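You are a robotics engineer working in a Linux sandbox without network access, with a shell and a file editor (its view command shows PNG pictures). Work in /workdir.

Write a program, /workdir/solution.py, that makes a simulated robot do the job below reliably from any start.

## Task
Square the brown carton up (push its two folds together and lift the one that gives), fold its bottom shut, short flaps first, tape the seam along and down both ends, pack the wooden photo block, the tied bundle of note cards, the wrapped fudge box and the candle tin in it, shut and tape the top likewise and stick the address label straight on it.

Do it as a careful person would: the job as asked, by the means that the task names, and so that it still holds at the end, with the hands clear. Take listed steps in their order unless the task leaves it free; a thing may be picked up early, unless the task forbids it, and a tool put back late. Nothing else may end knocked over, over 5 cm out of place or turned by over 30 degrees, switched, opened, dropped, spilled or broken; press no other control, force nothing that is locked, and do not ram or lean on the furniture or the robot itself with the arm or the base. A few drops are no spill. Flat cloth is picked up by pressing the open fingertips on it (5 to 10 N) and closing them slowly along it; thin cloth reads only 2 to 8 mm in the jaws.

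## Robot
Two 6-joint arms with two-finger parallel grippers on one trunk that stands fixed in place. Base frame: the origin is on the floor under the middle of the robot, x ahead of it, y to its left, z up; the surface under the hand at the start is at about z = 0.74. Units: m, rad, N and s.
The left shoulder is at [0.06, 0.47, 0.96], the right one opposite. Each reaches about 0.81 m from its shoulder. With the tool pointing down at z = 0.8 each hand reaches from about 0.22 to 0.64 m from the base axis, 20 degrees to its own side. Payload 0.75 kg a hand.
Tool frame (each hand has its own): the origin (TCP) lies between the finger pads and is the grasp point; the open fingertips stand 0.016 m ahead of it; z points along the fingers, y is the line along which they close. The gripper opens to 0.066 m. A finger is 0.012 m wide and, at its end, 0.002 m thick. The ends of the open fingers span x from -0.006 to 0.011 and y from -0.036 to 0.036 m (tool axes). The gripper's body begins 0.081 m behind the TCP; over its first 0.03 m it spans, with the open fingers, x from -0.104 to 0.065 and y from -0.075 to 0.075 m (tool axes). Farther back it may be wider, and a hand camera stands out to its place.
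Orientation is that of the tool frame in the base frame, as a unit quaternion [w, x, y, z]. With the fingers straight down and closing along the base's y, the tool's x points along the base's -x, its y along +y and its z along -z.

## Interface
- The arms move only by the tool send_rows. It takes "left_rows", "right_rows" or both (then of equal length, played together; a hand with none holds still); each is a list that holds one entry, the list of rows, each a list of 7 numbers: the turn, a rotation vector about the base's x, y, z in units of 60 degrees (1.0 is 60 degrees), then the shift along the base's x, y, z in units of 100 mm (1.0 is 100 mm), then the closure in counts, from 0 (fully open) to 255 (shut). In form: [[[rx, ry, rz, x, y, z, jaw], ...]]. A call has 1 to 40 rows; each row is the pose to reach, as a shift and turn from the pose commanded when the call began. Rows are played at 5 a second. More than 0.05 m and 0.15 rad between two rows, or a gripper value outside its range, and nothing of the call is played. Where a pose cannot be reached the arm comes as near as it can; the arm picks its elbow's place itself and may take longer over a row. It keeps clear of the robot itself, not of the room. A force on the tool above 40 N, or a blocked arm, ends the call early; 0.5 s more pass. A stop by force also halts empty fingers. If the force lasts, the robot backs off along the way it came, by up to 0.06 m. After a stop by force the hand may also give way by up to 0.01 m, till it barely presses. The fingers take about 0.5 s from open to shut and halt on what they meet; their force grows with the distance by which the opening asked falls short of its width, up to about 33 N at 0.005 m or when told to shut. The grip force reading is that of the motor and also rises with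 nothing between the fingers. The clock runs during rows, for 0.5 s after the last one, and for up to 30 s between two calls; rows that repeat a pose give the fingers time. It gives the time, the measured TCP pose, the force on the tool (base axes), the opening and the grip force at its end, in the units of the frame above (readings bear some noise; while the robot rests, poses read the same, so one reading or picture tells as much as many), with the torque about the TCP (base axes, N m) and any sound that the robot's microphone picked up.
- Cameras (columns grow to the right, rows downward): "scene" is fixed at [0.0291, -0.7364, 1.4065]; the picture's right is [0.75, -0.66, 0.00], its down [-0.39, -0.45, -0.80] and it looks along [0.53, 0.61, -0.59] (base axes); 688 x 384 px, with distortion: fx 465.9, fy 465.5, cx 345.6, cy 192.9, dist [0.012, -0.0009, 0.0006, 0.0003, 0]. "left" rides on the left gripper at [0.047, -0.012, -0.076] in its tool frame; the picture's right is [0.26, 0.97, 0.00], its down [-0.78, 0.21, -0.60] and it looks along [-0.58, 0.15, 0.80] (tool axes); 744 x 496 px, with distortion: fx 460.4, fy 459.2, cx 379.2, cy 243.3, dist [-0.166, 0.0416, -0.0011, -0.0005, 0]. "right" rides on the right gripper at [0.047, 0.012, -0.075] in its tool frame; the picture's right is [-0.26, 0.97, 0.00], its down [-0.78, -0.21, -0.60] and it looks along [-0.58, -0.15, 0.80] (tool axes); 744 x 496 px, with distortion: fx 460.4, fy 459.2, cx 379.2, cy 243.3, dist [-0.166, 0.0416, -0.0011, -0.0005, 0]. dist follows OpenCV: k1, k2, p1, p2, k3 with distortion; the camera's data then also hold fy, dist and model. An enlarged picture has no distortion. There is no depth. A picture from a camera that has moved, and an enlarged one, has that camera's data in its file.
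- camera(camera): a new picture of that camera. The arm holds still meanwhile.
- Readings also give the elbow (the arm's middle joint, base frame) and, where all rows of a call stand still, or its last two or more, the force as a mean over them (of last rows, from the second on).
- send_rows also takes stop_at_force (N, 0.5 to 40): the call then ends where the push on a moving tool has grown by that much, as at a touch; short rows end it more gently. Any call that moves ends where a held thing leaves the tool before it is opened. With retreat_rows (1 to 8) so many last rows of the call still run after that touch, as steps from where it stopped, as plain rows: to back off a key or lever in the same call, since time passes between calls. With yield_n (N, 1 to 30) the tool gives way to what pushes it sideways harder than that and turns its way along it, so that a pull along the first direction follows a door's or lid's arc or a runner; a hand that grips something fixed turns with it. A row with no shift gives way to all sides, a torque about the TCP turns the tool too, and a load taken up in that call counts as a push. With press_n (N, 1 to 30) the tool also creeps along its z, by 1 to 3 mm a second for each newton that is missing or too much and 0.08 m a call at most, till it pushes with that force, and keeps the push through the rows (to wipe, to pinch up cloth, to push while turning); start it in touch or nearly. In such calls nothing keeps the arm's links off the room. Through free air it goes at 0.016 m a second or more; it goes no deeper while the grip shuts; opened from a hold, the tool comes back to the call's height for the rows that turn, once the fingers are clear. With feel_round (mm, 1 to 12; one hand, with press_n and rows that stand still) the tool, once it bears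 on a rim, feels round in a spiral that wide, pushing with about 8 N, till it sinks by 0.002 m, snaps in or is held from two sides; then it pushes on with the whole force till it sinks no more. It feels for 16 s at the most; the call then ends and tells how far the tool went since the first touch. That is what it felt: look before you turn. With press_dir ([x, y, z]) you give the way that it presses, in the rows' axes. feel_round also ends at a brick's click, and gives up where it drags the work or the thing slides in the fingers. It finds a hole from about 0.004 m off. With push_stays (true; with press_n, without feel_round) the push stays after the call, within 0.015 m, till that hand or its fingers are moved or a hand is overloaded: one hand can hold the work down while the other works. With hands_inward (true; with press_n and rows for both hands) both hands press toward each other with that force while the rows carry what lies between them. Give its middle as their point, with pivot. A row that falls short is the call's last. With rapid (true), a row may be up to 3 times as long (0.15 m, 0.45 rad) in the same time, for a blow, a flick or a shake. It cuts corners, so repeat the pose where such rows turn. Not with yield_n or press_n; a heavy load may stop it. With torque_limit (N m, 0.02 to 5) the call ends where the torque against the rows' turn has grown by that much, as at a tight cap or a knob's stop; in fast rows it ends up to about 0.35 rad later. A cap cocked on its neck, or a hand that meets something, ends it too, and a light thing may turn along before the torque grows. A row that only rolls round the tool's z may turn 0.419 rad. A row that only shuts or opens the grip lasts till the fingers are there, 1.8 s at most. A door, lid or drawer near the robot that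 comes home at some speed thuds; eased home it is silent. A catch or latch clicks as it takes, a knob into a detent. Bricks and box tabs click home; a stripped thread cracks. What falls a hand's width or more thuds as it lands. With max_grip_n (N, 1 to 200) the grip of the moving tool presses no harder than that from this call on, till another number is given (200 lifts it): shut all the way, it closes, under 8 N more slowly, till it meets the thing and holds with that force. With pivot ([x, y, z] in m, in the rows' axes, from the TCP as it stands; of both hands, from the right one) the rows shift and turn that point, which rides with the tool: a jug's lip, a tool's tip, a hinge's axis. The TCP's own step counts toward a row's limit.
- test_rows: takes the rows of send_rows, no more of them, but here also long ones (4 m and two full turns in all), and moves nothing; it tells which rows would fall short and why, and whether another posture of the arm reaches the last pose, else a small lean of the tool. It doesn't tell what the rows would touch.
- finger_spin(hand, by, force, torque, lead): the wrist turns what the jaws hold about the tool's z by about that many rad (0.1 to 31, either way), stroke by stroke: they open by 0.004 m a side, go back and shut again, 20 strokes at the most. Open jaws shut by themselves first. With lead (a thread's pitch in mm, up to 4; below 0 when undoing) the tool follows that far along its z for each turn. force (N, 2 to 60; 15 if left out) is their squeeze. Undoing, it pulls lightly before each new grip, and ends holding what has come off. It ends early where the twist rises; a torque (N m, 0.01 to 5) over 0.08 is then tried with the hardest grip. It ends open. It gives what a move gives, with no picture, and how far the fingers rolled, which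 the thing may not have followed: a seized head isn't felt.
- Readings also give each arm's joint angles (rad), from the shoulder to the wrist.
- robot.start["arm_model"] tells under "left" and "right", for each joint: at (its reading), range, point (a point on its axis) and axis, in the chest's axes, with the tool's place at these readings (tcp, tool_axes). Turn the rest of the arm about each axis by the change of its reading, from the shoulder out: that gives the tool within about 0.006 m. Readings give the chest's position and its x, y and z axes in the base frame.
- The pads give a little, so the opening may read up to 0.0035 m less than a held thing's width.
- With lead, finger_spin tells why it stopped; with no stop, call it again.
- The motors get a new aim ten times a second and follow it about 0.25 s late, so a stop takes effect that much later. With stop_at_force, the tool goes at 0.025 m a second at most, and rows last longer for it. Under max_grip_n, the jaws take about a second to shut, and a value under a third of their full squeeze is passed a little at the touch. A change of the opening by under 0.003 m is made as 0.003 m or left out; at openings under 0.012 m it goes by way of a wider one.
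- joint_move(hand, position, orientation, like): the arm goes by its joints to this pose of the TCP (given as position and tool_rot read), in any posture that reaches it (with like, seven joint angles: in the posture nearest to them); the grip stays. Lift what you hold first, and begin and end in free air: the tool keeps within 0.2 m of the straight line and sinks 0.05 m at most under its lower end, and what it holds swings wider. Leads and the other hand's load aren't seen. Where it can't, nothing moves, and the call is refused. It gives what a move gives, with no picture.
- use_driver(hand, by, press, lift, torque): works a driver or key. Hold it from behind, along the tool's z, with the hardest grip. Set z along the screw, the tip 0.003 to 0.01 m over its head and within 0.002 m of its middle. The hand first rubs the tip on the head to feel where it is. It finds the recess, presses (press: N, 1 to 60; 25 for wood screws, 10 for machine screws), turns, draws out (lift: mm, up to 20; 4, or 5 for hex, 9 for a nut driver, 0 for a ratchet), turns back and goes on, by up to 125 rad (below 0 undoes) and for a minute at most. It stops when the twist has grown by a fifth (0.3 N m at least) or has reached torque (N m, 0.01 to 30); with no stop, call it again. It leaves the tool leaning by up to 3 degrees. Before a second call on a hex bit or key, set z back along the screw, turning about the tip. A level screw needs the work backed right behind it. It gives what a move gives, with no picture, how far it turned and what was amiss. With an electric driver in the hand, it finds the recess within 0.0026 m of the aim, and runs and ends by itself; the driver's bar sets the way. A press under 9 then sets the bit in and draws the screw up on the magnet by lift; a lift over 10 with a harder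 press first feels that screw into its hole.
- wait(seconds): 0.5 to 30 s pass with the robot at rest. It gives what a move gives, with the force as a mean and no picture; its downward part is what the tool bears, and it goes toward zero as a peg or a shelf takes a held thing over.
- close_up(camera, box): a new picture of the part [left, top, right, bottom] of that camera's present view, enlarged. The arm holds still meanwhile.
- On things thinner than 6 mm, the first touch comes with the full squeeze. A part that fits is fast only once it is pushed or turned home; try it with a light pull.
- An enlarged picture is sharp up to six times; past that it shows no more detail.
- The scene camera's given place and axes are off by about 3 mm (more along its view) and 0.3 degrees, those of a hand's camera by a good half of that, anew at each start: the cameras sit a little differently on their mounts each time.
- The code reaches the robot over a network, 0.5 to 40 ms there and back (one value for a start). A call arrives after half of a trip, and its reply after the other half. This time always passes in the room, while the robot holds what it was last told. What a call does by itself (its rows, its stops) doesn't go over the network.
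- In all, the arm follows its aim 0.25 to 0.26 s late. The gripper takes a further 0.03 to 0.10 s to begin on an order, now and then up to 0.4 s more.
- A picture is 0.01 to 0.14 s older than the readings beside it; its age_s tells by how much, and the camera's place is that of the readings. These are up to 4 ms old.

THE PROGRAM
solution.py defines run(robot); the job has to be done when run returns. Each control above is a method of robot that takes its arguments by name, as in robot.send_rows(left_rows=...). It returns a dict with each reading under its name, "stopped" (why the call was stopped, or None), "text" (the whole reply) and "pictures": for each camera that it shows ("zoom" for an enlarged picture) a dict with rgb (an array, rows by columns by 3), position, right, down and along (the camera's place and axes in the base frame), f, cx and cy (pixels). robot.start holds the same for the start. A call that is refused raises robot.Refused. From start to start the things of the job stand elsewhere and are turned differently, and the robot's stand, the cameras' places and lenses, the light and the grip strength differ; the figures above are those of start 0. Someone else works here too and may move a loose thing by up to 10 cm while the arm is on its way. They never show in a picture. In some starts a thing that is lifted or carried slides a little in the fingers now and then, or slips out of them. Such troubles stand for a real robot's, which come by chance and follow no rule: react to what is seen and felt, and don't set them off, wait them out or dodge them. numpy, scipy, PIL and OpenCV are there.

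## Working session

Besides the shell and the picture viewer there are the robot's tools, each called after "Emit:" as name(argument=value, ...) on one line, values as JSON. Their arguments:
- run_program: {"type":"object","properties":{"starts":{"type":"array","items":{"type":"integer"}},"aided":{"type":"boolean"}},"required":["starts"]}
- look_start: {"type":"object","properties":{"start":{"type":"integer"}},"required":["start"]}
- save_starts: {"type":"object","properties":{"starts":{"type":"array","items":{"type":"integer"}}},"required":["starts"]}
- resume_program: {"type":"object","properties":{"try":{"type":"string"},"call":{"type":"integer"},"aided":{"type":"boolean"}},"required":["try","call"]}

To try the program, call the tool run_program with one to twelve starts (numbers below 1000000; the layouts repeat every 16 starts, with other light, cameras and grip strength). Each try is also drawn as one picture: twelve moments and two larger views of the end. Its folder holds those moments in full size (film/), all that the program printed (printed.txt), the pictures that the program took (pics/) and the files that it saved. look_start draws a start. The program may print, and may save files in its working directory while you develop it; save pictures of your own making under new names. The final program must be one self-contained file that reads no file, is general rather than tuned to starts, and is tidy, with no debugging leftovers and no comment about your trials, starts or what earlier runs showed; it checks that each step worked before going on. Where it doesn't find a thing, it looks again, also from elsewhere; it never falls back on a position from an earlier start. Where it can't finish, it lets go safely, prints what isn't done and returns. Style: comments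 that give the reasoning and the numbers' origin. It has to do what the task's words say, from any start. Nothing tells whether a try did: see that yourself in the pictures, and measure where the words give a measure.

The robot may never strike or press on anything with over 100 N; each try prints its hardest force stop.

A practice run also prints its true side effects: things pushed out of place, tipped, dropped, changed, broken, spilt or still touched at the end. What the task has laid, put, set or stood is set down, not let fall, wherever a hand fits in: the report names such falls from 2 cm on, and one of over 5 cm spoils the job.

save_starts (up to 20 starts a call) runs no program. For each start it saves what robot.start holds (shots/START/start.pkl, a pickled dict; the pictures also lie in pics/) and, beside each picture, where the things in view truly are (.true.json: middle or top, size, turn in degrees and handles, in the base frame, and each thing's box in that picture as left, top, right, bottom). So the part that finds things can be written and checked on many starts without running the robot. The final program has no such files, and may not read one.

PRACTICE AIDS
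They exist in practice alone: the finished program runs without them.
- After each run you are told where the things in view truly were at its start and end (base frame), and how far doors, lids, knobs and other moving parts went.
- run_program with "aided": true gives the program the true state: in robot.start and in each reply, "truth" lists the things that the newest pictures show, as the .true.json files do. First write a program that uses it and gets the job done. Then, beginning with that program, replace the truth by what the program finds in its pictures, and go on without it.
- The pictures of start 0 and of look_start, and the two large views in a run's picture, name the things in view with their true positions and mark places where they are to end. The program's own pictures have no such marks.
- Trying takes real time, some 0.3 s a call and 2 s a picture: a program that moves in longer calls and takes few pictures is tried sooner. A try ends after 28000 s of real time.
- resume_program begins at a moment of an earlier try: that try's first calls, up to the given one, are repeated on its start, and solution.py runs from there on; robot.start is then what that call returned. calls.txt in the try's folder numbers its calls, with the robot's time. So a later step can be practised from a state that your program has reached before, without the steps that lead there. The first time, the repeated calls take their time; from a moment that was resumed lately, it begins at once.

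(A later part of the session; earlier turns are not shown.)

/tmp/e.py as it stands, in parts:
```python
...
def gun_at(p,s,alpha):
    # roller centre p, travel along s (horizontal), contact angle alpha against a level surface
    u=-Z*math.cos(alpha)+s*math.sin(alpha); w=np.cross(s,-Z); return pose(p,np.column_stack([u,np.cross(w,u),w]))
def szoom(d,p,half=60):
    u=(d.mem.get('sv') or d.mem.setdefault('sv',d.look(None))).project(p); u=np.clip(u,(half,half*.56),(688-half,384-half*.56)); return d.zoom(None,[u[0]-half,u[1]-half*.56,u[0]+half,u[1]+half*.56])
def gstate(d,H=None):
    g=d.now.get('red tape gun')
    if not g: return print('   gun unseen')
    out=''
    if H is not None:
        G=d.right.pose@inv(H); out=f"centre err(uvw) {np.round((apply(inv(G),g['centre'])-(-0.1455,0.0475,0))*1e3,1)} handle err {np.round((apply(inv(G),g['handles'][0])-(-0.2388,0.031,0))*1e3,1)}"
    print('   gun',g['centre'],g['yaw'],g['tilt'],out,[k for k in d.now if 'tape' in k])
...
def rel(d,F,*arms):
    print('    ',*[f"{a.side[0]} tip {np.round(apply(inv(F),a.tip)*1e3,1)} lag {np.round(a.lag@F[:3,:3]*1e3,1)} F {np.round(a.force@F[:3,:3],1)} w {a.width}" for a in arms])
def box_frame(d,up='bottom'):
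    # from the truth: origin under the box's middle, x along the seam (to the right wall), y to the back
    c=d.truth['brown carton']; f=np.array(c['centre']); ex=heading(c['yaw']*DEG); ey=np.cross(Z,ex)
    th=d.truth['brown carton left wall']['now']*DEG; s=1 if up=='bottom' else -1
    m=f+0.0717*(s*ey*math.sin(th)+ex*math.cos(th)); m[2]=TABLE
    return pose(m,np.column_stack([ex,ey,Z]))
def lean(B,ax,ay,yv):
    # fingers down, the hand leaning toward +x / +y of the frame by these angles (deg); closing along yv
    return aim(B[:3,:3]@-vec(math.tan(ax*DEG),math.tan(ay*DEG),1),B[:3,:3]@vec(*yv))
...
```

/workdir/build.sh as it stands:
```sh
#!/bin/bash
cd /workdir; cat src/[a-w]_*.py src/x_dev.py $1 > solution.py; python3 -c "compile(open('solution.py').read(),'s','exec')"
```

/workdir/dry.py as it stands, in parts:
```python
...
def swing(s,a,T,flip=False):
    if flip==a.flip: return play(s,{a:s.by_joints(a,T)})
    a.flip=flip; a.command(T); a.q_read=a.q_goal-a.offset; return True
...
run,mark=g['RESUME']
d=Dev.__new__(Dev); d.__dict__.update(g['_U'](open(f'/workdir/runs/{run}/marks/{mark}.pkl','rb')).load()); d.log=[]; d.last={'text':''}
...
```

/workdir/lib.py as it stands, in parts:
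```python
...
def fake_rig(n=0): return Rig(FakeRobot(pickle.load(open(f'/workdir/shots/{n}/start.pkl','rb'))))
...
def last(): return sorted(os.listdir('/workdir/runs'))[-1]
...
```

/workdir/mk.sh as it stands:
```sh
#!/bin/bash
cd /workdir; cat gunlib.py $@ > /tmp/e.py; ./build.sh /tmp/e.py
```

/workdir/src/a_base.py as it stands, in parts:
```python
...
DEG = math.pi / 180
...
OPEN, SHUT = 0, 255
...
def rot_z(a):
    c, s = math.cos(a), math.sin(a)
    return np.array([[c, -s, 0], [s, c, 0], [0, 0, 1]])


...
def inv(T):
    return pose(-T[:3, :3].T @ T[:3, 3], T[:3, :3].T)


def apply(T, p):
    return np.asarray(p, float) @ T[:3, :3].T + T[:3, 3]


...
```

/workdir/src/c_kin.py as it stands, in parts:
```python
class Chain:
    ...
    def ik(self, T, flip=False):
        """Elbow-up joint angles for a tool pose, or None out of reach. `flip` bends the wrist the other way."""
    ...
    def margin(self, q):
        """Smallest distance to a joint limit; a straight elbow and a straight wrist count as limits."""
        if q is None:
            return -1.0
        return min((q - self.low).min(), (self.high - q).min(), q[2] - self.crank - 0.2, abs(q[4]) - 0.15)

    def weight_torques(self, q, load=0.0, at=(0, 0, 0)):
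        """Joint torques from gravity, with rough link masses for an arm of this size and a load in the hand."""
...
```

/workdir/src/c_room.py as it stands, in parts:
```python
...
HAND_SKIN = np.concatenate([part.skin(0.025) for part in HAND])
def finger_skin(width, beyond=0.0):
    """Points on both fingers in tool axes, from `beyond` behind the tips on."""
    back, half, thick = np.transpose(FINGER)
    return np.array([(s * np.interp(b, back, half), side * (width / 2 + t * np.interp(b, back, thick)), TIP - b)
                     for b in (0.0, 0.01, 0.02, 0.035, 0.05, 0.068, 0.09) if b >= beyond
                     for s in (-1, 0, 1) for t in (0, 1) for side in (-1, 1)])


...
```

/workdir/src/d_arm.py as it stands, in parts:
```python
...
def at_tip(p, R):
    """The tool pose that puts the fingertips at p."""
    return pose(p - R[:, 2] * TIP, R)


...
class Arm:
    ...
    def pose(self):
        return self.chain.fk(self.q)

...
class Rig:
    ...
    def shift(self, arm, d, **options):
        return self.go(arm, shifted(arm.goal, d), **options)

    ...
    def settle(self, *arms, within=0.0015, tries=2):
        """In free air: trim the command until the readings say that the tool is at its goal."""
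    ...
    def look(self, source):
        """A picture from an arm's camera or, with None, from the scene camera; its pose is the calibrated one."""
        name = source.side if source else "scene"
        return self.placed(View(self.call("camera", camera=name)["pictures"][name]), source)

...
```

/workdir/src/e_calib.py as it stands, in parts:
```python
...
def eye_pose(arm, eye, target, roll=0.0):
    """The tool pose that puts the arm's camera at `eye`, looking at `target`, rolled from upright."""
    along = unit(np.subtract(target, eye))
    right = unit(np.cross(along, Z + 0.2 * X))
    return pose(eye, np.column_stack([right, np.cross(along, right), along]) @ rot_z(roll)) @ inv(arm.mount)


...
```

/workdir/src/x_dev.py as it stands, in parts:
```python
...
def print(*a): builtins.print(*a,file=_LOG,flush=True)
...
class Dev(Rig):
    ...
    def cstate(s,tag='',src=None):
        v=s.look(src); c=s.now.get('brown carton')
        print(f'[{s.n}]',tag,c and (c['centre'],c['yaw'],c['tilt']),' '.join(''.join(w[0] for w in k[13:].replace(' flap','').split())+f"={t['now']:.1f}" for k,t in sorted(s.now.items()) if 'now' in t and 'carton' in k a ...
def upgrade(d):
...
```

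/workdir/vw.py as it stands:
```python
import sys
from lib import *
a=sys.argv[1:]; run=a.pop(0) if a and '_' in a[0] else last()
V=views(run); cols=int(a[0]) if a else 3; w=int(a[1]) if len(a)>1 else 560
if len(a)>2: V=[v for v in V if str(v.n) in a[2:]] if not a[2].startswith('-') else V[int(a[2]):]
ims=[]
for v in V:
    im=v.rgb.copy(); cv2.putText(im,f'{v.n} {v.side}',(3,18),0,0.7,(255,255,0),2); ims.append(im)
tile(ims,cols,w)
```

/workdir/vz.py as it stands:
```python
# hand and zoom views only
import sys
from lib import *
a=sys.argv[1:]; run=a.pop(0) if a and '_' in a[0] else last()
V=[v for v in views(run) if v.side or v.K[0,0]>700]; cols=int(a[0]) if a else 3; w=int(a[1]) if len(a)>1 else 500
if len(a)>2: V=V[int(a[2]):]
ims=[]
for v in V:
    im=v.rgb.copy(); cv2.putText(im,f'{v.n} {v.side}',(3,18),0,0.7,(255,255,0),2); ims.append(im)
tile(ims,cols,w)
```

```bash
cd /workdir; cat runs/050_start11/out.txt | cut -c1-220 | grep -v '^left_\|^right_\|^chest'; python3 vz.py
```

```text
[ 1.0117  0.3147  1.4963  0.0614  1.0751 -0.2323]
[167]  r tip=[ 0.3121 -0.0435  0.9458] lag=[-0.7  0.2 -1.2] rot=[-0.2 -0.1  0.4] F=[1.4 1.7 6.6] w=0.0022
[168] pinched ([0.313, -0.041, 0.859], -110.0, 90) bw=92.3 lb=90.0 lw=87.7 rb=89.2 rw=87.7
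[172] moved ([0.314, -0.054, 0.859], -51.0, 90) bw=92.8 lb=90.0 lw=87.2 rb=89.2 rw=87.2
[ 0.3719 -0.0117  0.74  ]
[175] pre ([0.314, -0.054, 0.859], -51.0, 90) bw=92.8 lb=90.0 lw=87.2 rb=89.2 rw=87.2
[-0.6166  0.4835  1.3676 -0.7815  0.9961 -2.3618] [0.826  0.0644 1.9921 0.8373 0.626  1.2883]
[177] 25 ([0.312, -0.048, 0.859], -53.0, 90) bb=11.7 bw=92.8 fb=18.4 lb=90.0 lw=87.2 rb=89.2 rw=87.2
     l tip [ -0.1  68.8 215.4] lag [-0.3 17.3 -3.9] F [5.3 8.  0.5] w 0.0 r tip [ -1.1 -53.7 217.2] lag [-1.1 -2.4 -2.1] F [  1.  -11.8   1.4] w 0.0
[179] 60 ([0.311, -0.049, 0.859], -53.0, 90) bb=50.5 bw=92.5 fb=59.0 ft=1.4 lb=90.0 lw=87.5 rb=89.2 rw=87.5
     l tip [ -0.7  40.9 199.2] lag [ 1.1 16.2 -0.5] F [4.7 7.2 5.5] w 0.0 r tip [ -1.  -28.1 194.7] lag [-3.  -3.5 -4.8] F [ -0.3 -10.3   3.8] w 0.0
[181] 90 ([0.312, -0.048, 0.859], -53.0, 90) bb=90.3 bw=91.2 fb=89.6 lb=90.0 lw=88.8 rb=90.0 rw=88.8
     l tip [ -5.5  29.2 171.1] lag [ 2.2 15.  -1.9] F [3.5 2.9 7.3] w 0.0 r tip [ -0.5 -17.7 170.6] lag [-8.3 -3.5 -2.3] F [-1.8 -2.   6.8] w 0.0
[184] 30 ([0.31, -0.051, 0.859], -52.0, 90) bb=52.5 bw=92.2 fb=52.4 ft=1.1 lb=90.0 lw=87.8 rb=89.2 rw=87.8
     l tip [ -1.2  47.1 214.8] lag [-1.1  0.4 -2.8] F [-0.5 -1.  -2.3] w 0.0 r tip [  1.1 -46.6 215.1] lag [ 1.1  0.1 -2.5] F [-1.   5.7 -1.3] w 0.0
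[186] free ([0.31, -0.051, 0.859], -52.0, 90) bb=52.5 bw=92.2 fb=52.4 lb=90.0 lw=87.8 rb=89.2 rw=87.8
== mark longs call 186
[190] hold ([0.31, -0.051, 0.859], -52.0, 90) bb=90.3 bw=92.2 fb=90.3 ft=0.9 lb=90.0 lw=87.8 rb=90.0 rw=87.8
     l tip [-62.6   0.7 169.7] lag [-2.4  0.7 -1.3] F [-2.7  0.6 15.7] w 0.0372
{'name': 'red tape gun', 'centre': [0.45, -0.559, 0.769], 'size': [0.307, 0.125, 0.058], 'yaw': 17.0, 'tilt': 0, 'foot_top_z': [0.74, 0.798], 'handles': [[0.365, -0.603, 0.769]]} [-0.0014 -0.001   0.0004  0.0211 -0.0152 
== mark hold call 191
delta 7.499999999999999
[192]  r tip=[ 0.4182 -0.5843  0.951 ] lag=[ 0.6  4.1 -1.2] rot=[-0.1  0.1  0.9] F=[-5.2  1.9 -1.2] w=0.0659
[-0.2443  0.0523  1.8284  3.0202 -1.1959 -0.5161]
[196]  r tip=[ 0.4166 -0.5887  0.751 ] lag=[-1.  -0.4 -1.2] rot=[ 0.  -0.  -0.1] F=[ 1.6 -0.6  2.6] w=0.0659
[197]  r tip=[ 0.4162 -0.589   0.7505] lag=[-1.5 -0.6 -1.7] rot=[-0.1  0.1 -0. ] F=[-1.5  0.   7.1] w=0.023
   gun [0.45, -0.56, 0.769] 18.0 0 centre err(uvw) [ 1.3 -1.3  3.8] handle err [ 1.1 -3.1  1.2] ['red tape gun']
[199]  r tip=[ 0.4211 -0.5273  0.752 ] lag=[ 0.5 -2.  -0.1] rot=[ 0.2 -0.1 -0.5] F=[ 3.7 -1.7 -2.8] w=0.0223
   gun [0.424, -0.48, 0.77] 60.0 3 centre err(uvw) [3.3 1.5 3.3] handle err [2.4 2.1 2.6] ['red tape gun']
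[201]  r tip=[ 0.422 -0.493  0.917] lag=[-0.5  1.  -0.4] rot=[ 0.2 -0.5 -0.1] F=[1.6 1.2 0.1] w=0.0218
   gun [0.396, -0.462, 0.884] 98.0 63 centre err(uvw) [ 5.7  4.1 -0.8] handle err [ 5.1  4.9 -0.1] ['red tape gun']
[203]  r tip=[ 0.5288 -0.1804  1.0445] lag=[-1.7  0.1 -5.3] rot=[-0.1  0.9 -0.1] F=[-4.9 -1.5 -3.4] w=0.0218
[ 0.4728  0.1789  2.109  -0.3129 -0.7279  0.2432]
   gun [0.523, -0.209, 0.998] 153.0 90 centre err(uvw) [7.1 2.5 4.8] handle err [6.5 2.4 4.9] ['red tape gun']
== mark gun call 206
```

View /workdir/v/m.png

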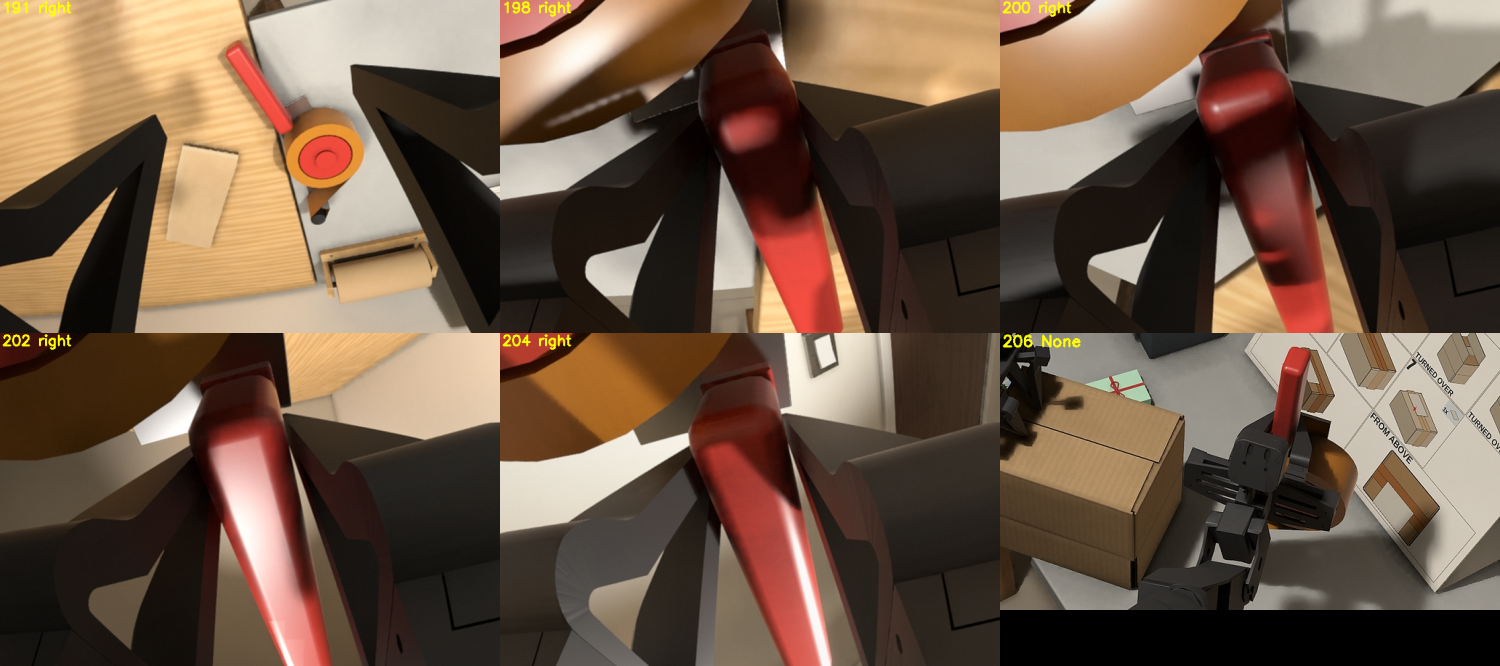

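```bash
cd /workdir; cat > e24.py <<'E'
RESUME=('050_start11','gun')
def main(d,L,R):
    d.cstate(); B=box_frame(d); P=lambda *p:apply(B,p); ex,ey=B[:3,0],B[:3,1]; s=-ex; print(B[:3,3])
    H=inv(pose((0.007-0.008,0.0025,0.005)))@d.mem['H']; d.mem.update(H=H,B=B); R.push_at=inv(H)[:3,3]
    def st(tag):
        G=R.pose@inv(H); print(f'[{d.n}]',tag,'roller',np.round(apply(inv(B),G[:3,3])*1e3,1),'F',np.round(R.force@B[:3,:3],1),'LF',np.round(L.force@B[:3,:3],1)); d.cstate()
    def go(x,z,al,f=(0,0),**kw):
        R.push=-ex*f[0]-Z*f[1]; d.go(R,gun_at(P(x,0,z),s,al*DEG)@H,step=0.008,**kw); st((x,z,al))
    go(0.14,0.119,25); d.settle(R)
    go(0.114,0.119,25,(3,0))
    go(0.114,0.168,25,(3,0))
    go(0.111,0.177,25,(2,1)); go(0.10,0.180,20,(1,3))
    go(0.06,0.178,10,(0,4))
    go(0.02,0.178,0,(0,4))
    L.push=np.zeros(3); d.shift(L,Z*0.03); Rl=lean(B,-15,40,(-1,-0.3,0)); Rl=Rl if Rl[2,0]>0 else Rl@rot_z(math.pi)
    d.go(L,at_tip(P(-0.04,0.057,0.2),Rl),jaw=SHUT); print(L.q)
    L.push=-Z*12; d.go(L,at_tip(P(-0.04,0.057,0.171),Rl),step=0.008); rel(d,B,L); d.mark('half')
    go(-0.03,0.178,-15,(0,4)); go(-0.07,0.178,-30,(0,4)); go(-0.10,0.178,-42,(0,4)); d.look(L)
    go(-0.111,0.176,-45,(-1,3)); go(-0.114,0.165,-45,(-3,0));
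    go(-0.114,0.14,-45,(-3,0)); go(-0.114,0.118,-45,(-3,0)); d.look(L); d.mark('down')
    for al in (-40,-35,-30,-25,-20): go(-0.114,0.118,al,(-3,0))
    go(-0.14,0.118,-20); d.mark('off')
E
./mk.sh e24.py; python3 dry.py
```

```text
  line L.push=np.zeros(3); d.shift(L,Z*0.03); Rl=lean(B,-15,40,(-1,-0.3,0));  left margin 0.12 q=[-1.03  0.33  1.52  0.06  0.95  2.98]
  JUMP left [-1.    0.31  1.54 -0.01  0.91  3.13] [-0.96  0.31  1.56 -0.09  0.88 -3.  ]
  line d.go(L,at_tip(P(-0.04,0.057,0.2),Rl),jaw=SHUT); print(L.q) left margin -0.03 q=[-1.    0.31  1.54 -0.01  0.91  3.13]
dry ok
```

```bash
cd /workdir; sed -i 's/d.shift(L,Z\*0.03); Rl=/d.shift(L,Z*0.03); d.shift(L,-ex*0.07+ey*0.03+Z*0.02); Rl=/; s/d.go(L,at_tip(P(-0.04,0.057,0.2),Rl),jaw=SHUT); print(L.q)/d.swing(L,at_tip(P(-0.13,0.057,0.22),Rl)); d.go(L,at_tip(P(-0.04,0.057,0.2),Rl),jaw=SHUT); print(L.q)/' e24.py;  ./mk.sh e24.py; python3 dry.py
```

```text
  line L.push=np.zeros(3); d.shift(L,Z*0.03); d.shift(L,-ex*0.07+ey*0.03+Z*0. left margin 0.12 q=[-1.03  0.33  1.52  0.06  0.95  2.98]
  line L.push=np.zeros(3); d.shift(L,Z*0.03); d.shift(L,-ex*0.07+ey*0.03+Z*0. left margin 0.05 q=[-0.97  0.08  1.8   0.03  0.92  3.05]
dry ok
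```

Emit:
resume_program(try="050_start11", call=206, aided=true)

```text
start 11: the program ran to its end; ended at 450 s after 50 calls; force stops 0; side effects: parcel back bottom is still touched; parcel gun is still touched; picture: runs/051_start11/film.png
truly, at the start (base frame, m): brown carton middle [0.48, -0.063, 0.742], turned -69.0 degrees; wooden photo block middle [0.357, 0.183, 0.752], turned -88.0 degrees; brown carton inside top [0.441, -0.078, 0.813], turned -69.0 degrees; tied bundle of note cards middle [0.498, 0.123, 0.75], turned -100.0 degrees; wrapped fudge box middle [0.344, 0.267, 0.757], turned 54.0 degrees; candle tin middle [0.491, 0.306, 0.757], turned -110.0 degrees; address label middle [0.602, 0.214, 0.815], turned -98.0 degrees; brown carton left bottom flap middle [0.395, -0.064, 0.748], turned to 0.0 degrees (shut 90.0, open 0.0); brown carton front bottom flap middle [0.402, -0.093, 0.742], turned to 0.0 degrees (shut 90.0, open 0.0); brown carton left wall middle [0.469, -0.035, 0.748], turned to 2.0 degrees (shut 90.0, open 0.0); label feeder middle [0.628, 0.21, 0.777], turned -98.0 degrees; brown carton back bottom flap middle [0.452, -0.224, 0.751], turned to 0.0 degrees (shut 90.0, open 0.0); brown carton back wall middle [0.53, -0.194, 0.751], turned to 178.0 degrees (shut 90.0, open 0.0); brown carton left top flap middle [0.544, -0.007, 0.748], turned to 0.0 degrees (shut 90.0, open 0.0); brown carton front top flap middle [0.559, -0.034, 0.742], turned to 0.0 degrees (shut 90.0, open 0.0)
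truly, at the end (base frame, m): brown carton middle [0.256, 0.023, 0.859], turned -48.0 degrees; wooden photo block middle [0.355, 0.2, 0.752], turned -117.0 degrees; tied bundle of note cards middle [0.498, 0.123, 0.75], turned -100.0 degrees; candle tin middle [0.491, 0.306, 0.757], turned -110.0 degrees; address label middle [0.602, 0.214, 0.815], turned -98.0 degrees; brown carton right bottom flap middle [0.357, 0.021, 0.903], turned to 90.0 degrees (shut 90.0, open 0.0); brown carton back bottom flap middle [0.341, 0.09, 0.907], turned to 90.4 degrees (shut 90.0, open 0.0); red tape gun middle [0.3, 0.088, 1.053], turned -47.0 degrees; brown carton back wall middle [0.367, 0.114, 0.859], turned to 92.8 degrees (shut 90.0, open 0.0); brown carton right wall middle [0.38, -0.007, 0.859], turned to 87.2 degrees (shut 90.0, open 0.0); brown carton front bottom flap middle [0.276, 0.041, 0.931], turned to 48.5 degrees (shut 90.0, open 0.0); brown carton left bottom flap middle [0.266, 0.116, 0.903], turned to 90.1 degrees (shut 90.0, open 0.0); brown carton right top flap middle [0.38, -0.007, 0.779], turned to -0.0 degrees (shut 90.0, open 0.0); brown carton front top flap middle [0.256, 0.023, 0.775], turned to 0.2 degrees (shut 90.0, open 0.0); label feeder middle [0.628, 0.21, 0.777], turned -98.0 degrees; carton leaflet middle [0.774, -0.107, 0.873], turned -92.0 degrees
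truly, parts that move: brown carton left bottom flap turns from 90 (shut) to 0 (open) degrees: 0 at the start, 0 to 90.1 on the way, 90.1 at the end; brown carton front bottom flap turns from 90 (shut) to 0 (open) degrees: 0 at the start, -0.1 to 90.3 on the way, 48.5 at the end; brown carton left wall turns from 90 (shut) to 0 (open) degrees: 2 at the start, 2 to 88.9 on the way, 87.2 at the end; brown carton back bottom flap turns from 90 (shut) to 0 (open) degrees: 0 at the start, 0 to 90.4 on the way, 90.4 at the end; brown carton back wall turns from 90 (shut) to 0 (open) degrees: 178 at the start, 91.1 to 178 on the way, 92.8 at the end; brown carton left top flap turns from 90 (shut) to 0 (open) degrees: 0 at the start, 0 to 0 on the way, 0 at the end; brown carton front top flap turns from 90 (shut) to 0 (open) degrees: 0 at the start, 0 to 1.8 on the way, 0.2 at the end; brown carton right bottom flap turns from 90 (shut) to 0 (open) degrees: 89.3 at the start, 89.1 to 90 on the way, 90 at the end
```

```bash
cd /workdir; cat runs/051_start11/out.txt | cut -c1-150 | sed 's/bw=[0-9.]* //; s/l[bw]=[0-9.]* //g; s/r[bw]=[0-9.]* *//g' | head -42; python3 vw.py 051_start11 4 400 $(seq 213 231)
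```

```text
[207]  ([0.31, -0.052, 0.859], -52.0, 90) bb=90.3 fb=90.3 ft=1.0 
[ 0.3681 -0.01    0.74  ]
[208] (0.14, 0.119, 25) roller [140.7  -2.7 113.7] F [-0.9  0.7 -1.1] LF [-2.3  1.4 14. ]
[209]  ([0.31, -0.052, 0.859], -52.0, 90) bb=90.3 fb=90.3 ft=1.0 
[212] (0.114, 0.119, 25) roller [118.   -0.1 117.4] F [ 5.4  5.3 -7.3] LF [-3.7  0.2 14.7]
[213]  ([0.31, -0.052, 0.859], -52.0, 90) bb=90.3 fb=90.3 ft=1.0 
  [214] ! ['heard: rip']
[214] (0.114, 0.168, 25) roller [115.7  -2.  161.4] F [ 3.9 -0.7 -8.3] LF [-2.4  0.8 15.2]
[215]  ([0.31, -0.052, 0.859], -52.0, 90) bb=90.3 fb=90.3 ft=1.0 
[216] (0.111, 0.177, 25) roller [115.2  -1.1 169.4] F [ 4.3 -0.2 -8.3] LF [-2.2  1.7 15.3]
[217]  ([0.31, -0.052, 0.859], -52.0, 90) bb=90.3 fb=90.3 ft=1.0 
[218] (0.1, 0.18, 20) roller [114.9  -2.9 165. ] F [ 4.2  1.4 -7.9] LF [-4.1  1.1 14.6]
[219]  ([0.31, -0.052, 0.859], -52.0, 90) bb=90.3 fb=90.3 ft=1.0 
[220] (0.06, 0.178, 10) roller [ 90.4  -1.4 162.9] F [ 6.7 -2.  -5.7] LF [-3.6  0.4 15.1]
[221]  ([0.31, -0.052, 0.859], -52.0, 90) bb=90.3 fb=90.3 ft=1.0 
[222] (0.02, 0.178, 0) roller [ 59.5   0.8 160.8] F [ 9.3 -5.3 -4.4] LF [-6.   1.  16.4]
[223]  ([0.31, -0.051, 0.859], -52.0, 90) bb=90.3 fb=90.3 ft=1.0 
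[-0.6236  0.575   1.2561 -0.738   1.3604 -1.4067]
     l tip [-42.8  53.7 170.7] lag [-2.6 -3.1 -0.3] F [-0.9  2.2 16.2] w 0.0
== mark half call 228
[229] (-0.03, 0.178, -15) roller [ -0.5   1.1 163.3] F [10.  -5.1 -4.8] LF [-1.3  2.1 17.3]
[230]  ([0.255, 0.022, 0.859], -48.0, 90) bb=90.3 fb=53.1 ft=1.4 
[231] (-0.07, 0.178, -30) roller [-68.7  -0.8 175.2] F [ 4.9 -3.8  1.3] LF [-2.2  1.3 17.1]
[232]  ([0.255, 0.022, 0.859], -48.0, 90) bb=90.3 fb=48.9 ft=1.4 
[233] (-0.1, 0.178, -42) roller [-99.7  -1.2 170.5] F [ 6.9 -5.4 -0.4] LF [-1.5  1.6 16.9]
[234]  ([0.255, 0.022, 0.859], -48.0, 90) bb=90.3 fb=48.9 ft=1.4 
[236] (-0.111, 0.176, -45) roller [-104.4    1.5  172.4] F [ 6.6 -4.8 -1.3] LF [-1.7  1.1 15.9]
[237]  ([0.255, 0.022, 0.859], -48.0, 90) bb=90.3 fb=48.9 ft=1.4 
[238] (-0.114, 0.165, -45) roller [-102.     5.4  173.4] F [ 6.1 -5.9  1.1] LF [-1.2  1.2 16.5]
[239]  ([0.255, 0.022, 0.859], -48.0, 90) bb=90.3 fb=48.9 ft=1.4 
[240] (-0.114, 0.14, -45) roller [-98.4  10.3 165.9] F [-1.2  0.8  7.5] LF [-2.3  1.5 16.2]
[241]  ([0.255, 0.022, 0.859], -48.0, 90) bb=90.3 fb=48.9 ft=1.4 
[242] (-0.114, 0.118, -45) roller [-96.7  11.5 146.4] F [-2.6  1.2  9.5] LF [-2.3  0.1 15.1]
[243]  ([0.255, 0.022, 0.859], -48.0, 90) bb=90.3 fb=48.9 ft=1.4 
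== mark down call 244
[245] (-0.114, 0.118, -40) roller [-99.7  10.6 146.1] F [-6.7  3.3  6.5] LF [-1.2  1.2 16.2]
[246]  ([0.255, 0.022, 0.859], -48.0, 90) bb=90.3 fb=48.9 ft=1.4 
[247] (-0.114, 0.118, -35) roller [-98.9  11.7 150.1] F [-5.3  2.1  7. ] LF [-3.2 -0.2 17.2]
[248]  ([0.255, 0.022, 0.859], -48.0, 90) bb=90.3 fb=48.9 ft=1.4 
[249] (-0.114, 0.118, -30) roller [-99.9  12.9 153.8] F [-4.7  2.  10.1] LF [-1.3  0.8 15.7]
[250]  ([0.255, 0.022, 0.859], -48.0, 90) bb=90.4 fb=48.9 ft=1.4 
[251] (-0.114, 0.118, -25) roller [-101.7   13.5  157.7] F [-5.4  1.3 12.6] LF [-1.6  1.  15.8]
```

View /workdir/v/m.png

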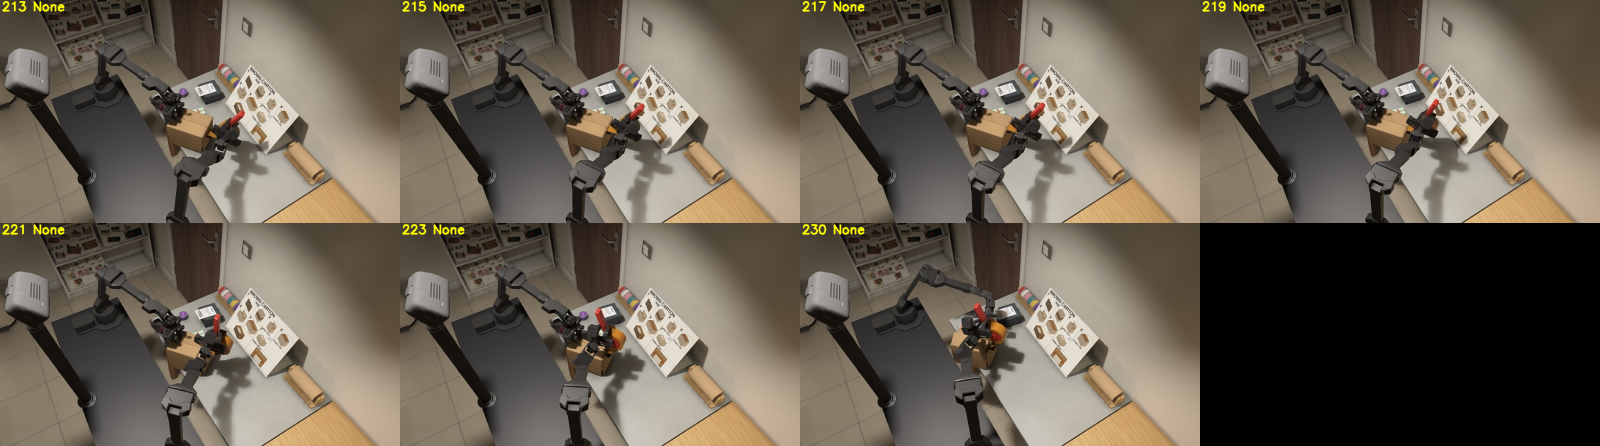

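```bash
cd /workdir; cat > t4.py <<'E'
from lib import *
rig=fake_rig(11); C=rig.right.chain
for run in ('050_start11','051_start11'):
    log=pickle.load(open(f'runs/{run}/log.pkl','rb')); last=None
    for e in log:
        if e[1]=='stiff':
            for side,qc,qr,F,Tq,way,load in e[3]:
                if side=='right' and 192<=e[0]<=216:
                    T,G=last[3][1][:2]; a,b=C.ik(T,True),C.ik(G,True)
                    print(e[0],'read-cmd',np.round((qr-qc)*1e3),'pose-goal',np.round((a-b)*1e3),'way',np.round(way,1),load,'wt',np.round(C.weight_torques(a,load,(0.055,0.01,0)),1))
        else: last=e
E
python3 t4.py; cat stiff.py | head -40
```

```text
193 read-cmd [ 4. -0.  3.  5. -2. -1.] pose-goal [ 8. -4.  6.  0.  0.  5.] way [ 1.  1.  1. -1.  1.  1.] 0.0 wt [0.  7.1 3.2 0.1 0.  0. ]
194 read-cmd [ 9.  4. 20.  2. -0.  7.] pose-goal [ 5.  4.  6. -3.  2.  3.] way [-0.8  1.  -0.8 -1.   1.  -0.8] 0.0 wt [0.  7.1 3.2 0.1 0.  0. ]
195 read-cmd [11. 23. 15. -5. -3.  8.] pose-goal [ 3.  3. -4. -3. -5.  2.] way [-0.8 -0.8 -0.8  0.8 -0.8 -0.8] 0.0 wt [0.  7.1 3.2 0.1 0.  0. ]
196 read-cmd [ 6.  4.  4.  4.  3. -2.] pose-goal [-2.  1.  4. -1.  5.  2.] way [-0.8  1.   1.  -1.   1.   1. ] 0.0 wt [0.  7.4 2.7 0.1 0.  0. ]
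197 read-cmd [ 6.  6.  5. -1.  3.  1.] pose-goal [-1.  3.  4. -6.  6.  5.] way [-0.8  1.   1.  -1.   1.   1. ] 0.0 wt [0.  7.4 2.7 0.1 0.  0. ]
199 read-cmd [-11.  26.  -5.   6.  -2.  -0.] pose-goal [-7.  1. -2.  8.  1. -6.] way [ 1. -1.  1.  1.  1. -1.] 0.0 wt [ 0.   7.1  2.6  0.1 -0.1  0. ]
201 read-cmd [-1.  3.  1. 14. 12.  6.] pose-goal [ 3. -2.  3.  1.  3. 12.] way [ 1.  1.  1. -1. -1.  1.] 0.3 wt [ 0.   8.   3.6  0.8  0.8 -0. ]
203 read-cmd [ 8.  9. 30.  7. 17. -3.] pose-goal [3. 2. 9. 6. 4. 2.] way [-1.   1.  -1.  -1.  -0.7  1. ] 0.4 wt [ 0.   9.2  5.8 -0.3  1.5 -0. ]
208 read-cmd [  5.  12.   8.  -4.  17. -15.] pose-goal [  1.   4.   6.   2.   3. -10.] way [-1.  1.  1.  1. -1.  1.] 0.4 wt [ 0.   9.4  5.3 -0.3  1.5 -0.1]
210 read-cmd [  2.  33.  24. -10.  11.  -1.] pose-goal [ -3.   5.   6. -10.  -5.  12.] way [-1.  -0.8 -0.8 -0.8 -1.   1. ] 0.4 wt [ 0.   9.4  5.3 -0.3  1.5 -0.1]
211 read-cmd [ -5.  35.  28. -11.  13.   9.] pose-goal [-2.  4.  5. -6.  2. 12.] way [ 0.8 -0.8 -0.8  0.8  0.8 -0.8] 0.4 wt [ 0.   9.4  5.3 -0.3  1.5 -0.1]
212 read-cmd [-36.  38.   6.  -2.  11. -12.] pose-goal [-11.   5.   1.   2.  -1.  10.] way [ 1. -1.  1.  1.  1. -1.] 0.4 wt [ 0.   9.4  5.3 -0.2  1.5 -0.1]
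214 read-cmd [-33.  41.  29. -11.   2. -19.] pose-goal [ -8.  11.   5. -13.  -7.  12.] way [ 1. -1. -1. -1.  1.  1.] 0.4 wt [ 0.   9.   5.9 -0.2  1.5 -0.1]
216 read-cmd [-28.  41.  26.  -0.   9. -13.] pose-goal [-10.  13.   4.   4.   0.   4.] way [ 1.  -1.  -1.   1.   1.   0.6] 0.4 wt [ 0.   9.   6.  -0.2  1.5 -0.1]
from lib import *
rig=fake_rig(11); rows=[]
for run in sys.argv[1:]:
  for e in pickle.load(open(f'runs/{run}/log.pkl','rb')):
    if e[1]!='stiff': continue
    for side,qc,qr,F,T,way,load in e[3]:
        ch=getattr(rig,side).chain; el,wr,P,ax=ch.links(qr); J=np.array([ch.shoulder,ch.shoulder,el,wr,wr,wr])
        tau=np.array([a@(np.cross(P[:3,3]-j,F)+T) for a,j in zip(ax,J)])
        rows.append((qr-qc,tau,ch.weight_torques(qr),way))
dq,tau,g,way=map(np.array,zip(*rows))
for j in range(6):
    A=np.c_[tau[:,j],g[:,j]]; x=np.linalg.lstsq(A,dq[:,j],rcond=None)[0]; print(j,x*1e3,'res',np.std(dq[:,j]-A@x)*1e3,'spread',np.std(dq[:,j])*1e3,np.std(tau[:,j]))
if len(dq)<40:
  for a,b,c in zip(dq,tau,way): print(np.round(a*1e3,1),np.round(b,2))
```

```bash
cd /workdir; python3 - <<'E'
s=open('e24.py').read()
s=s.replace("""    go(0.14,0.119,25); d.settle(R)
    go(0.114,0.119,25,(3,0))
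    go(0.114,0.168,25,(3,0))
    go(0.111,0.177,25,(2,1)); go(0.10,0.180,20,(1,3))
    go(0.06,0.178,10,(0,4))
    go(0.02,0.178,0,(0,4))
""","""    R.load=0.75
    go(0.14,0.119,25)
    go(0.114,0.119,25,(3,0))
    go(0.114,0.175,25,(3,0))
    go(0.113,0.19,25,(0,0)); go(0.095,0.19,20,(0,0)); go(0.095,0.179,20,(0,3))
    go(0.06,0.179,10,(0,3))
    go(0.02,0.179,0,(0,3)); szoom(d,P(0.06,0,0.16))
""").replace("0.178,-15,(0,4)","0.179,-15,(0,3)").replace("0.178,-30,(0,4)","0.179,-30,(0,3)").replace("go(-0.10,0.178,-42,(0,4))","go(-0.10,0.179,-42,(0,3))").replace("go(-0.111,0.176,-45,(-1,3)); go(-0.114,0.165,-45,(-3,0));","go(-0.122,0.181,-45,(0,0)); go(-0.122,0.163,-45); go(-0.114,0.163,-45,(-3,0));")
open('e24.py','w').write(s)
s=open('src/x_dev.py').read()
s=s.replace("""if 'now' in t and 'carton' in k and abs(t['now'])>0.6""","""if 'now' in t and 'carton' in k and abs(t['now'])>1.5 and k[13:] not in('back wall','right wall')""")
open('src/x_dev.py','w').write(s)
E
./mk.sh e24.py; python3 dry.py
```

```text
  line L.push=np.zeros(3); d.shift(L,Z*0.03); d.shift(L,-ex*0.07+ey*0.03+Z*0. left margin 0.12 q=[-1.03  0.33  1.52  0.06  0.95  2.98]
  line L.push=np.zeros(3); d.shift(L,Z*0.03); d.shift(L,-ex*0.07+ey*0.03+Z*0. left margin 0.05 q=[-0.97  0.08  1.8   0.03  0.92  3.05]
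dry ok
```

Emit:
resume_program(try="050_start11", call=206, aided=true)

```text
start 11: the program ran to its end; ended at 451 s after 53 calls; force stops 0; side effects: parcel back bottom is still touched; parcel gun is still touched; picture: runs/052_start11/film.png
truly, at the start (base frame, m): brown carton middle [0.48, -0.063, 0.742], turned -69.0 degrees; wooden photo block middle [0.357, 0.183, 0.752], turned -88.0 degrees; brown carton inside top [0.441, -0.078, 0.813], turned -69.0 degrees; tied bundle of note cards middle [0.498, 0.123, 0.75], turned -100.0 degrees; wrapped fudge box middle [0.344, 0.267, 0.757], turned 54.0 degrees; candle tin middle [0.491, 0.306, 0.757], turned -110.0 degrees; address label middle [0.602, 0.214, 0.815], turned -98.0 degrees; brown carton left bottom flap middle [0.395, -0.064, 0.748], turned to 0.0 degrees (shut 90.0, open 0.0); brown carton front bottom flap middle [0.402, -0.093, 0.742], turned to 0.0 degrees (shut 90.0, open 0.0); brown carton left wall middle [0.469, -0.035, 0.748], turned to 2.0 degrees (shut 90.0, open 0.0); label feeder middle [0.628, 0.21, 0.777], turned -98.0 degrees; brown carton back bottom flap middle [0.452, -0.224, 0.751], turned to 0.0 degrees (shut 90.0, open 0.0); brown carton back wall middle [0.53, -0.194, 0.751], turned to 178.0 degrees (shut 90.0, open 0.0); brown carton left top flap middle [0.544, -0.007, 0.748], turned to 0.0 degrees (shut 90.0, open 0.0); brown carton front top flap middle [0.559, -0.034, 0.742], turned to 0.0 degrees (shut 90.0, open 0.0)
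truly, at the end (base frame, m): brown carton middle [0.311, -0.055, 0.859], turned -52.0 degrees; wooden photo block middle [0.357, 0.183, 0.752], turned -88.0 degrees; brown carton inside top [0.368, -0.01, 0.901], turned -52.0 degrees; tied bundle of note cards middle [0.498, 0.123, 0.75], turned -100.0 degrees; wrapped fudge box middle [0.344, 0.267, 0.757], turned 54.0 degrees; candle tin middle [0.491, 0.306, 0.757], turned -110.0 degrees; address label middle [0.602, 0.214, 0.815], turned -98.0 degrees; brown carton back bottom flap middle [0.399, 0.008, 0.907], turned to 90.3 degrees (shut 90.0, open 0.0); brown carton left bottom flap middle [0.327, 0.039, 0.903], turned to 90.0 degrees (shut 90.0, open 0.0); red tape gun middle [0.28, 0.102, 1.004], turned -58.0 degrees; brown carton back wall middle [0.427, 0.03, 0.859], turned to 92.2 degrees (shut 90.0, open 0.0); brown carton left wall middle [0.306, 0.068, 0.859], turned to 87.8 degrees (shut 90.0, open 0.0); brown carton front bottom flap middle [0.339, -0.033, 0.907], turned to 90.3 degrees (shut 90.0, open 0.0); brown carton right bottom flap middle [0.411, -0.064, 0.903], turned to 90.0 degrees (shut 90.0, open 0.0); brown carton back top flap middle [0.428, 0.03, 0.775], turned to -0.8 degrees (shut 90.0, open 0.0); brown carton left top flap middle [0.306, 0.068, 0.779], turned to 0.0 degrees (shut 90.0, open 0.0)
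truly, parts that move: brown carton left bottom flap turns from 90 (shut) to 0 (open) degrees: 0 at the start, 0 to 90 on the way, 90 at the end; brown carton front bottom flap turns from 90 (shut) to 0 (open) degrees: 0 at the start, 0 to 90.3 on the way, 90.3 at the end; brown carton left wall turns from 90 (shut) to 0 (open) degrees: 2 at the start, 2 to 87.9 on the way, 87.8 at the end; brown carton back bottom flap turns from 90 (shut) to 0 (open) degrees: 0 at the start, 0 to 90.3 on the way, 90.3 at the end; brown carton back wall turns from 90 (shut) to 0 (open) degrees: 178 at the start, 92.1 to 178 on the way, 92.2 at the end; brown carton left top flap turns from 90 (shut) to 0 (open) degrees: 0 at the start, 0 to 0 on the way, 0 at the end; brown carton front top flap turns from 90 (shut) to 0 (open) degrees: 0 at the start, 0 to 1.7 on the way, 1.7 at the end; brown carton right bottom flap turns from 90 (shut) to 0 (open) degrees: 90 at the start, 90 to 90 on the way, 90 at the end
```

```bash
cd /workdir; cat runs/052_start11/out.txt | cut -c1-150 | grep -v "^\[[0-9]*\]  (\[" ; python3 vz.py 4 400
```

```text
[ 0.3681 -0.01    0.74  ]
[208] (0.14, 0.119, 25) roller [140.2   0.2 118.2] F [-0.8  0.8 -1.1] LF [-2.5  1.5 14.1]
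[210] (0.114, 0.119, 25) roller [118.2   0.4 117.5] F [ 4.   4.2 -7.5] LF [-2.7  1.5 15.5]
  [212] ! ['heard: rip']
[212] (0.114, 0.175, 25) roller [112.2   0.6 175.2] F [ 3.   0.4 -5.8] LF [-2.1  1.2 13.6]
  [214] ! ['heard: rip']
[214] (0.113, 0.19, 25) roller [111.9  -1.5 186.7] F [-0.1  0.6 -7.6] LF [-1.9  1.  13.9]
[216] (0.095, 0.19, 20) roller [ 96.1   0.8 186.5] F [ 0.5  1.  -8.1] LF [-2.2  1.4 13.1]
[218] (0.095, 0.179, 20) roller [ 96.    3.5 181.6] F [2.  1.  3.4] LF [-1.4  1.  13.1]
  [220] ! ['heard: rip']
[220] (0.06, 0.179, 10) roller [ 63.9   1.8 182. ] F [ 1.3 -0.3 -2.3] LF [-2.2  1.1 13.1]
  [222] ! ['heard: rip']
[222] (0.02, 0.179, 0) roller [ 23.    4.4 183.1] F [ 3.2 -3.7  1.7] LF [-2.4  0.8 13.8]
[-0.6271  0.5772  1.2512 -0.7351  1.362  -1.408 ]
     l tip [-44.5  56.6 170.5] lag [-4.2 -0.2 -0.6] F [-4.3  2.9 18.8] w 0.0
== mark half call 229
  [230] ! ['heard: rip, rip']
[230] (-0.03, 0.179, -15) roller [-27.9   3.8 183.9] F [ 2.6 -3.3  0.9] LF [-4.3  1.6 18. ]
  [232] ! ['heard: rip']
[232] (-0.07, 0.179, -30) roller [-66.3   3.7 184.9] F [ 4.7 -4.3  1.2] LF [-4.7  2.1 16.8]
  [234] ! ['heard: rip, rip']
[234] (-0.1, 0.179, -42) roller [-97.1   2.9 184.5] F [ 6.1 -3.7  0. ] LF [-4.4  1.5 18.6]
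[237] (-0.122, 0.181, -45) roller [-122.     0.6  181.8] F [ 6.2 -5.1 -3.5] LF [-3.8  1.  18.3]
[239] (-0.122, 0.163, -45) roller [-122.9    1.1  164.2] F [-0.4  0.6 -1. ] LF [-4.1  1.8 17.7]
[241] (-0.114, 0.163, -45) roller [-113.4   -0.   156.2] F [-10.8   6.2  -6.8] LF [-4.7  0.6 17.5]
[243] (-0.114, 0.14, -45) roller [-112.6    2.5  143.9] F [-2.4 -0.2 -1.1] LF [-4.7  1.4 16.6]
[245] (-0.114, 0.118, -45) roller [-111.8    2.8  122.1] F [-4.   0.4 -0.1] LF [-4.9  0.1 15.5]
== mark down call 247
  [248] ! ['heard: snap']
[248] (-0.114, 0.118, -40) roller [-111.4    0.4  113.1] F [-11.2   7.1  -6.4] LF [-4.5  0.1 16.1]
[250] (-0.114, 0.118, -35) roller [-112.3   -0.1  116.8] F [-10.    5.5  -5.6] LF [-4.   0.2 17. ]
[252] (-0.114, 0.118, -30) roller [-115.7    0.4  119.3] F [-9.1  3.6 -5. ] LF [-3.4  0.5 16.4]
[254] (-0.114, 0.118, -25) roller [-117.6   -0.5  122.1] F [-10.7   4.5  -3.6] LF [-2.7  1.1 15.7]
[256] (-0.114, 0.118, -20) roller [-120.2   -0.5  125.3] F [-10.1   4.1  -2. ] LF [-4.   0.2 16.3]
[258] (-0.14, 0.118, -20) roller [-140.3    0.7  117.9] F [ 6.3 -5.7 -3.4] LF [-4.3  0.5 16.6]
== mark off call 259
```

View /workdir/v/m.png

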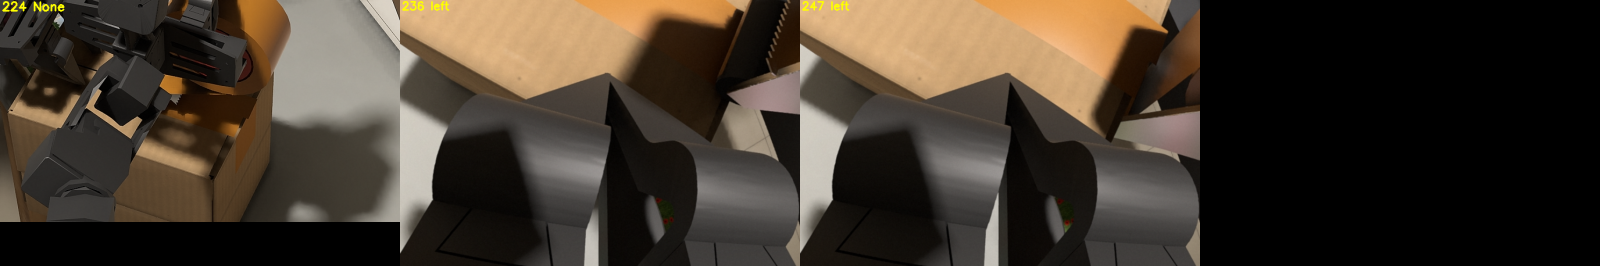

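```bash
cd /workdir; cat > e25.py <<'E'
RESUME=('052_start11','down')
def main(d,L,R):
    B=d.mem['B']; P=lambda *p:apply(B,p); ex,ey=B[:3,0],B[:3,1]; s=-ex; H=d.mem['H']
    def st(tag):
        G=R.pose@inv(H); print(f'[{d.n}]',tag,'roller',np.round(apply(inv(B),G[:3,3])*1e3,1),'F',np.round(R.force@B[:3,:3],1)); d.look(L); gstate(d,H)
    def go(x,z,al,f=(0,0),**kw):
        R.push=-ex*f[0]-Z*f[1]; d.go(R,gun_at(P(x,0,z),s,al*DEG)@H,step=0.008,**kw); st((x,z,al))
    R.push=np.zeros(3); d.go(R,R.goal)
    L.push=np.zeros(3); d.shift(L,Z*0.03+ey*0.03); d.shift(L,Z*0.03+ey*0.02-ex*0.08,jaw=OPEN)
    T=eye_pose(L,P(-0.15,0.17,0.17),P(-0.11,0,0.14),90*DEG); print(L.chain.ik(T))
    rng=np.random.default_rng(0); best=None
    for k in range(3000):
        e=P(-0.15,0.15,0.18)+rng.normal(0,1,3)*0.05*k/3000; r=rng.uniform(-3,3); T=eye_pose(L,e,P(-0.11,0,0.14),r); q=L.chain.ik(T)
        if L.chain.margin(q)<0.1: continue
        Hp=apply(inv(B)@T,np.r_[HAND_SKIN,finger_skin(0.066)])
        if Hp[:,2].min()<0.085 or Hp[:,1].min()<0.075 or apply(B,Hp)[:,0].max()>0.62: continue
        c=np.linalg.norm(e-P(-0.15,0.15,0.18))+0.01*np.abs(q-L.q).max()
        if best is None or c<best[0]: best=(c,T,q,e)
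    print(best[2],apply(inv(B),best[3])); d.swing(L,best[1]); st('peek'); d.mark('peek')
    go(-0.12,0.118,-40); go(-0.12,0.118,-30); go(-0.16,0.13,-30); go(-0.16,0.2,-20)
E
./mk.sh e25.py; python3 dry.py
```

```text
dry ok
```

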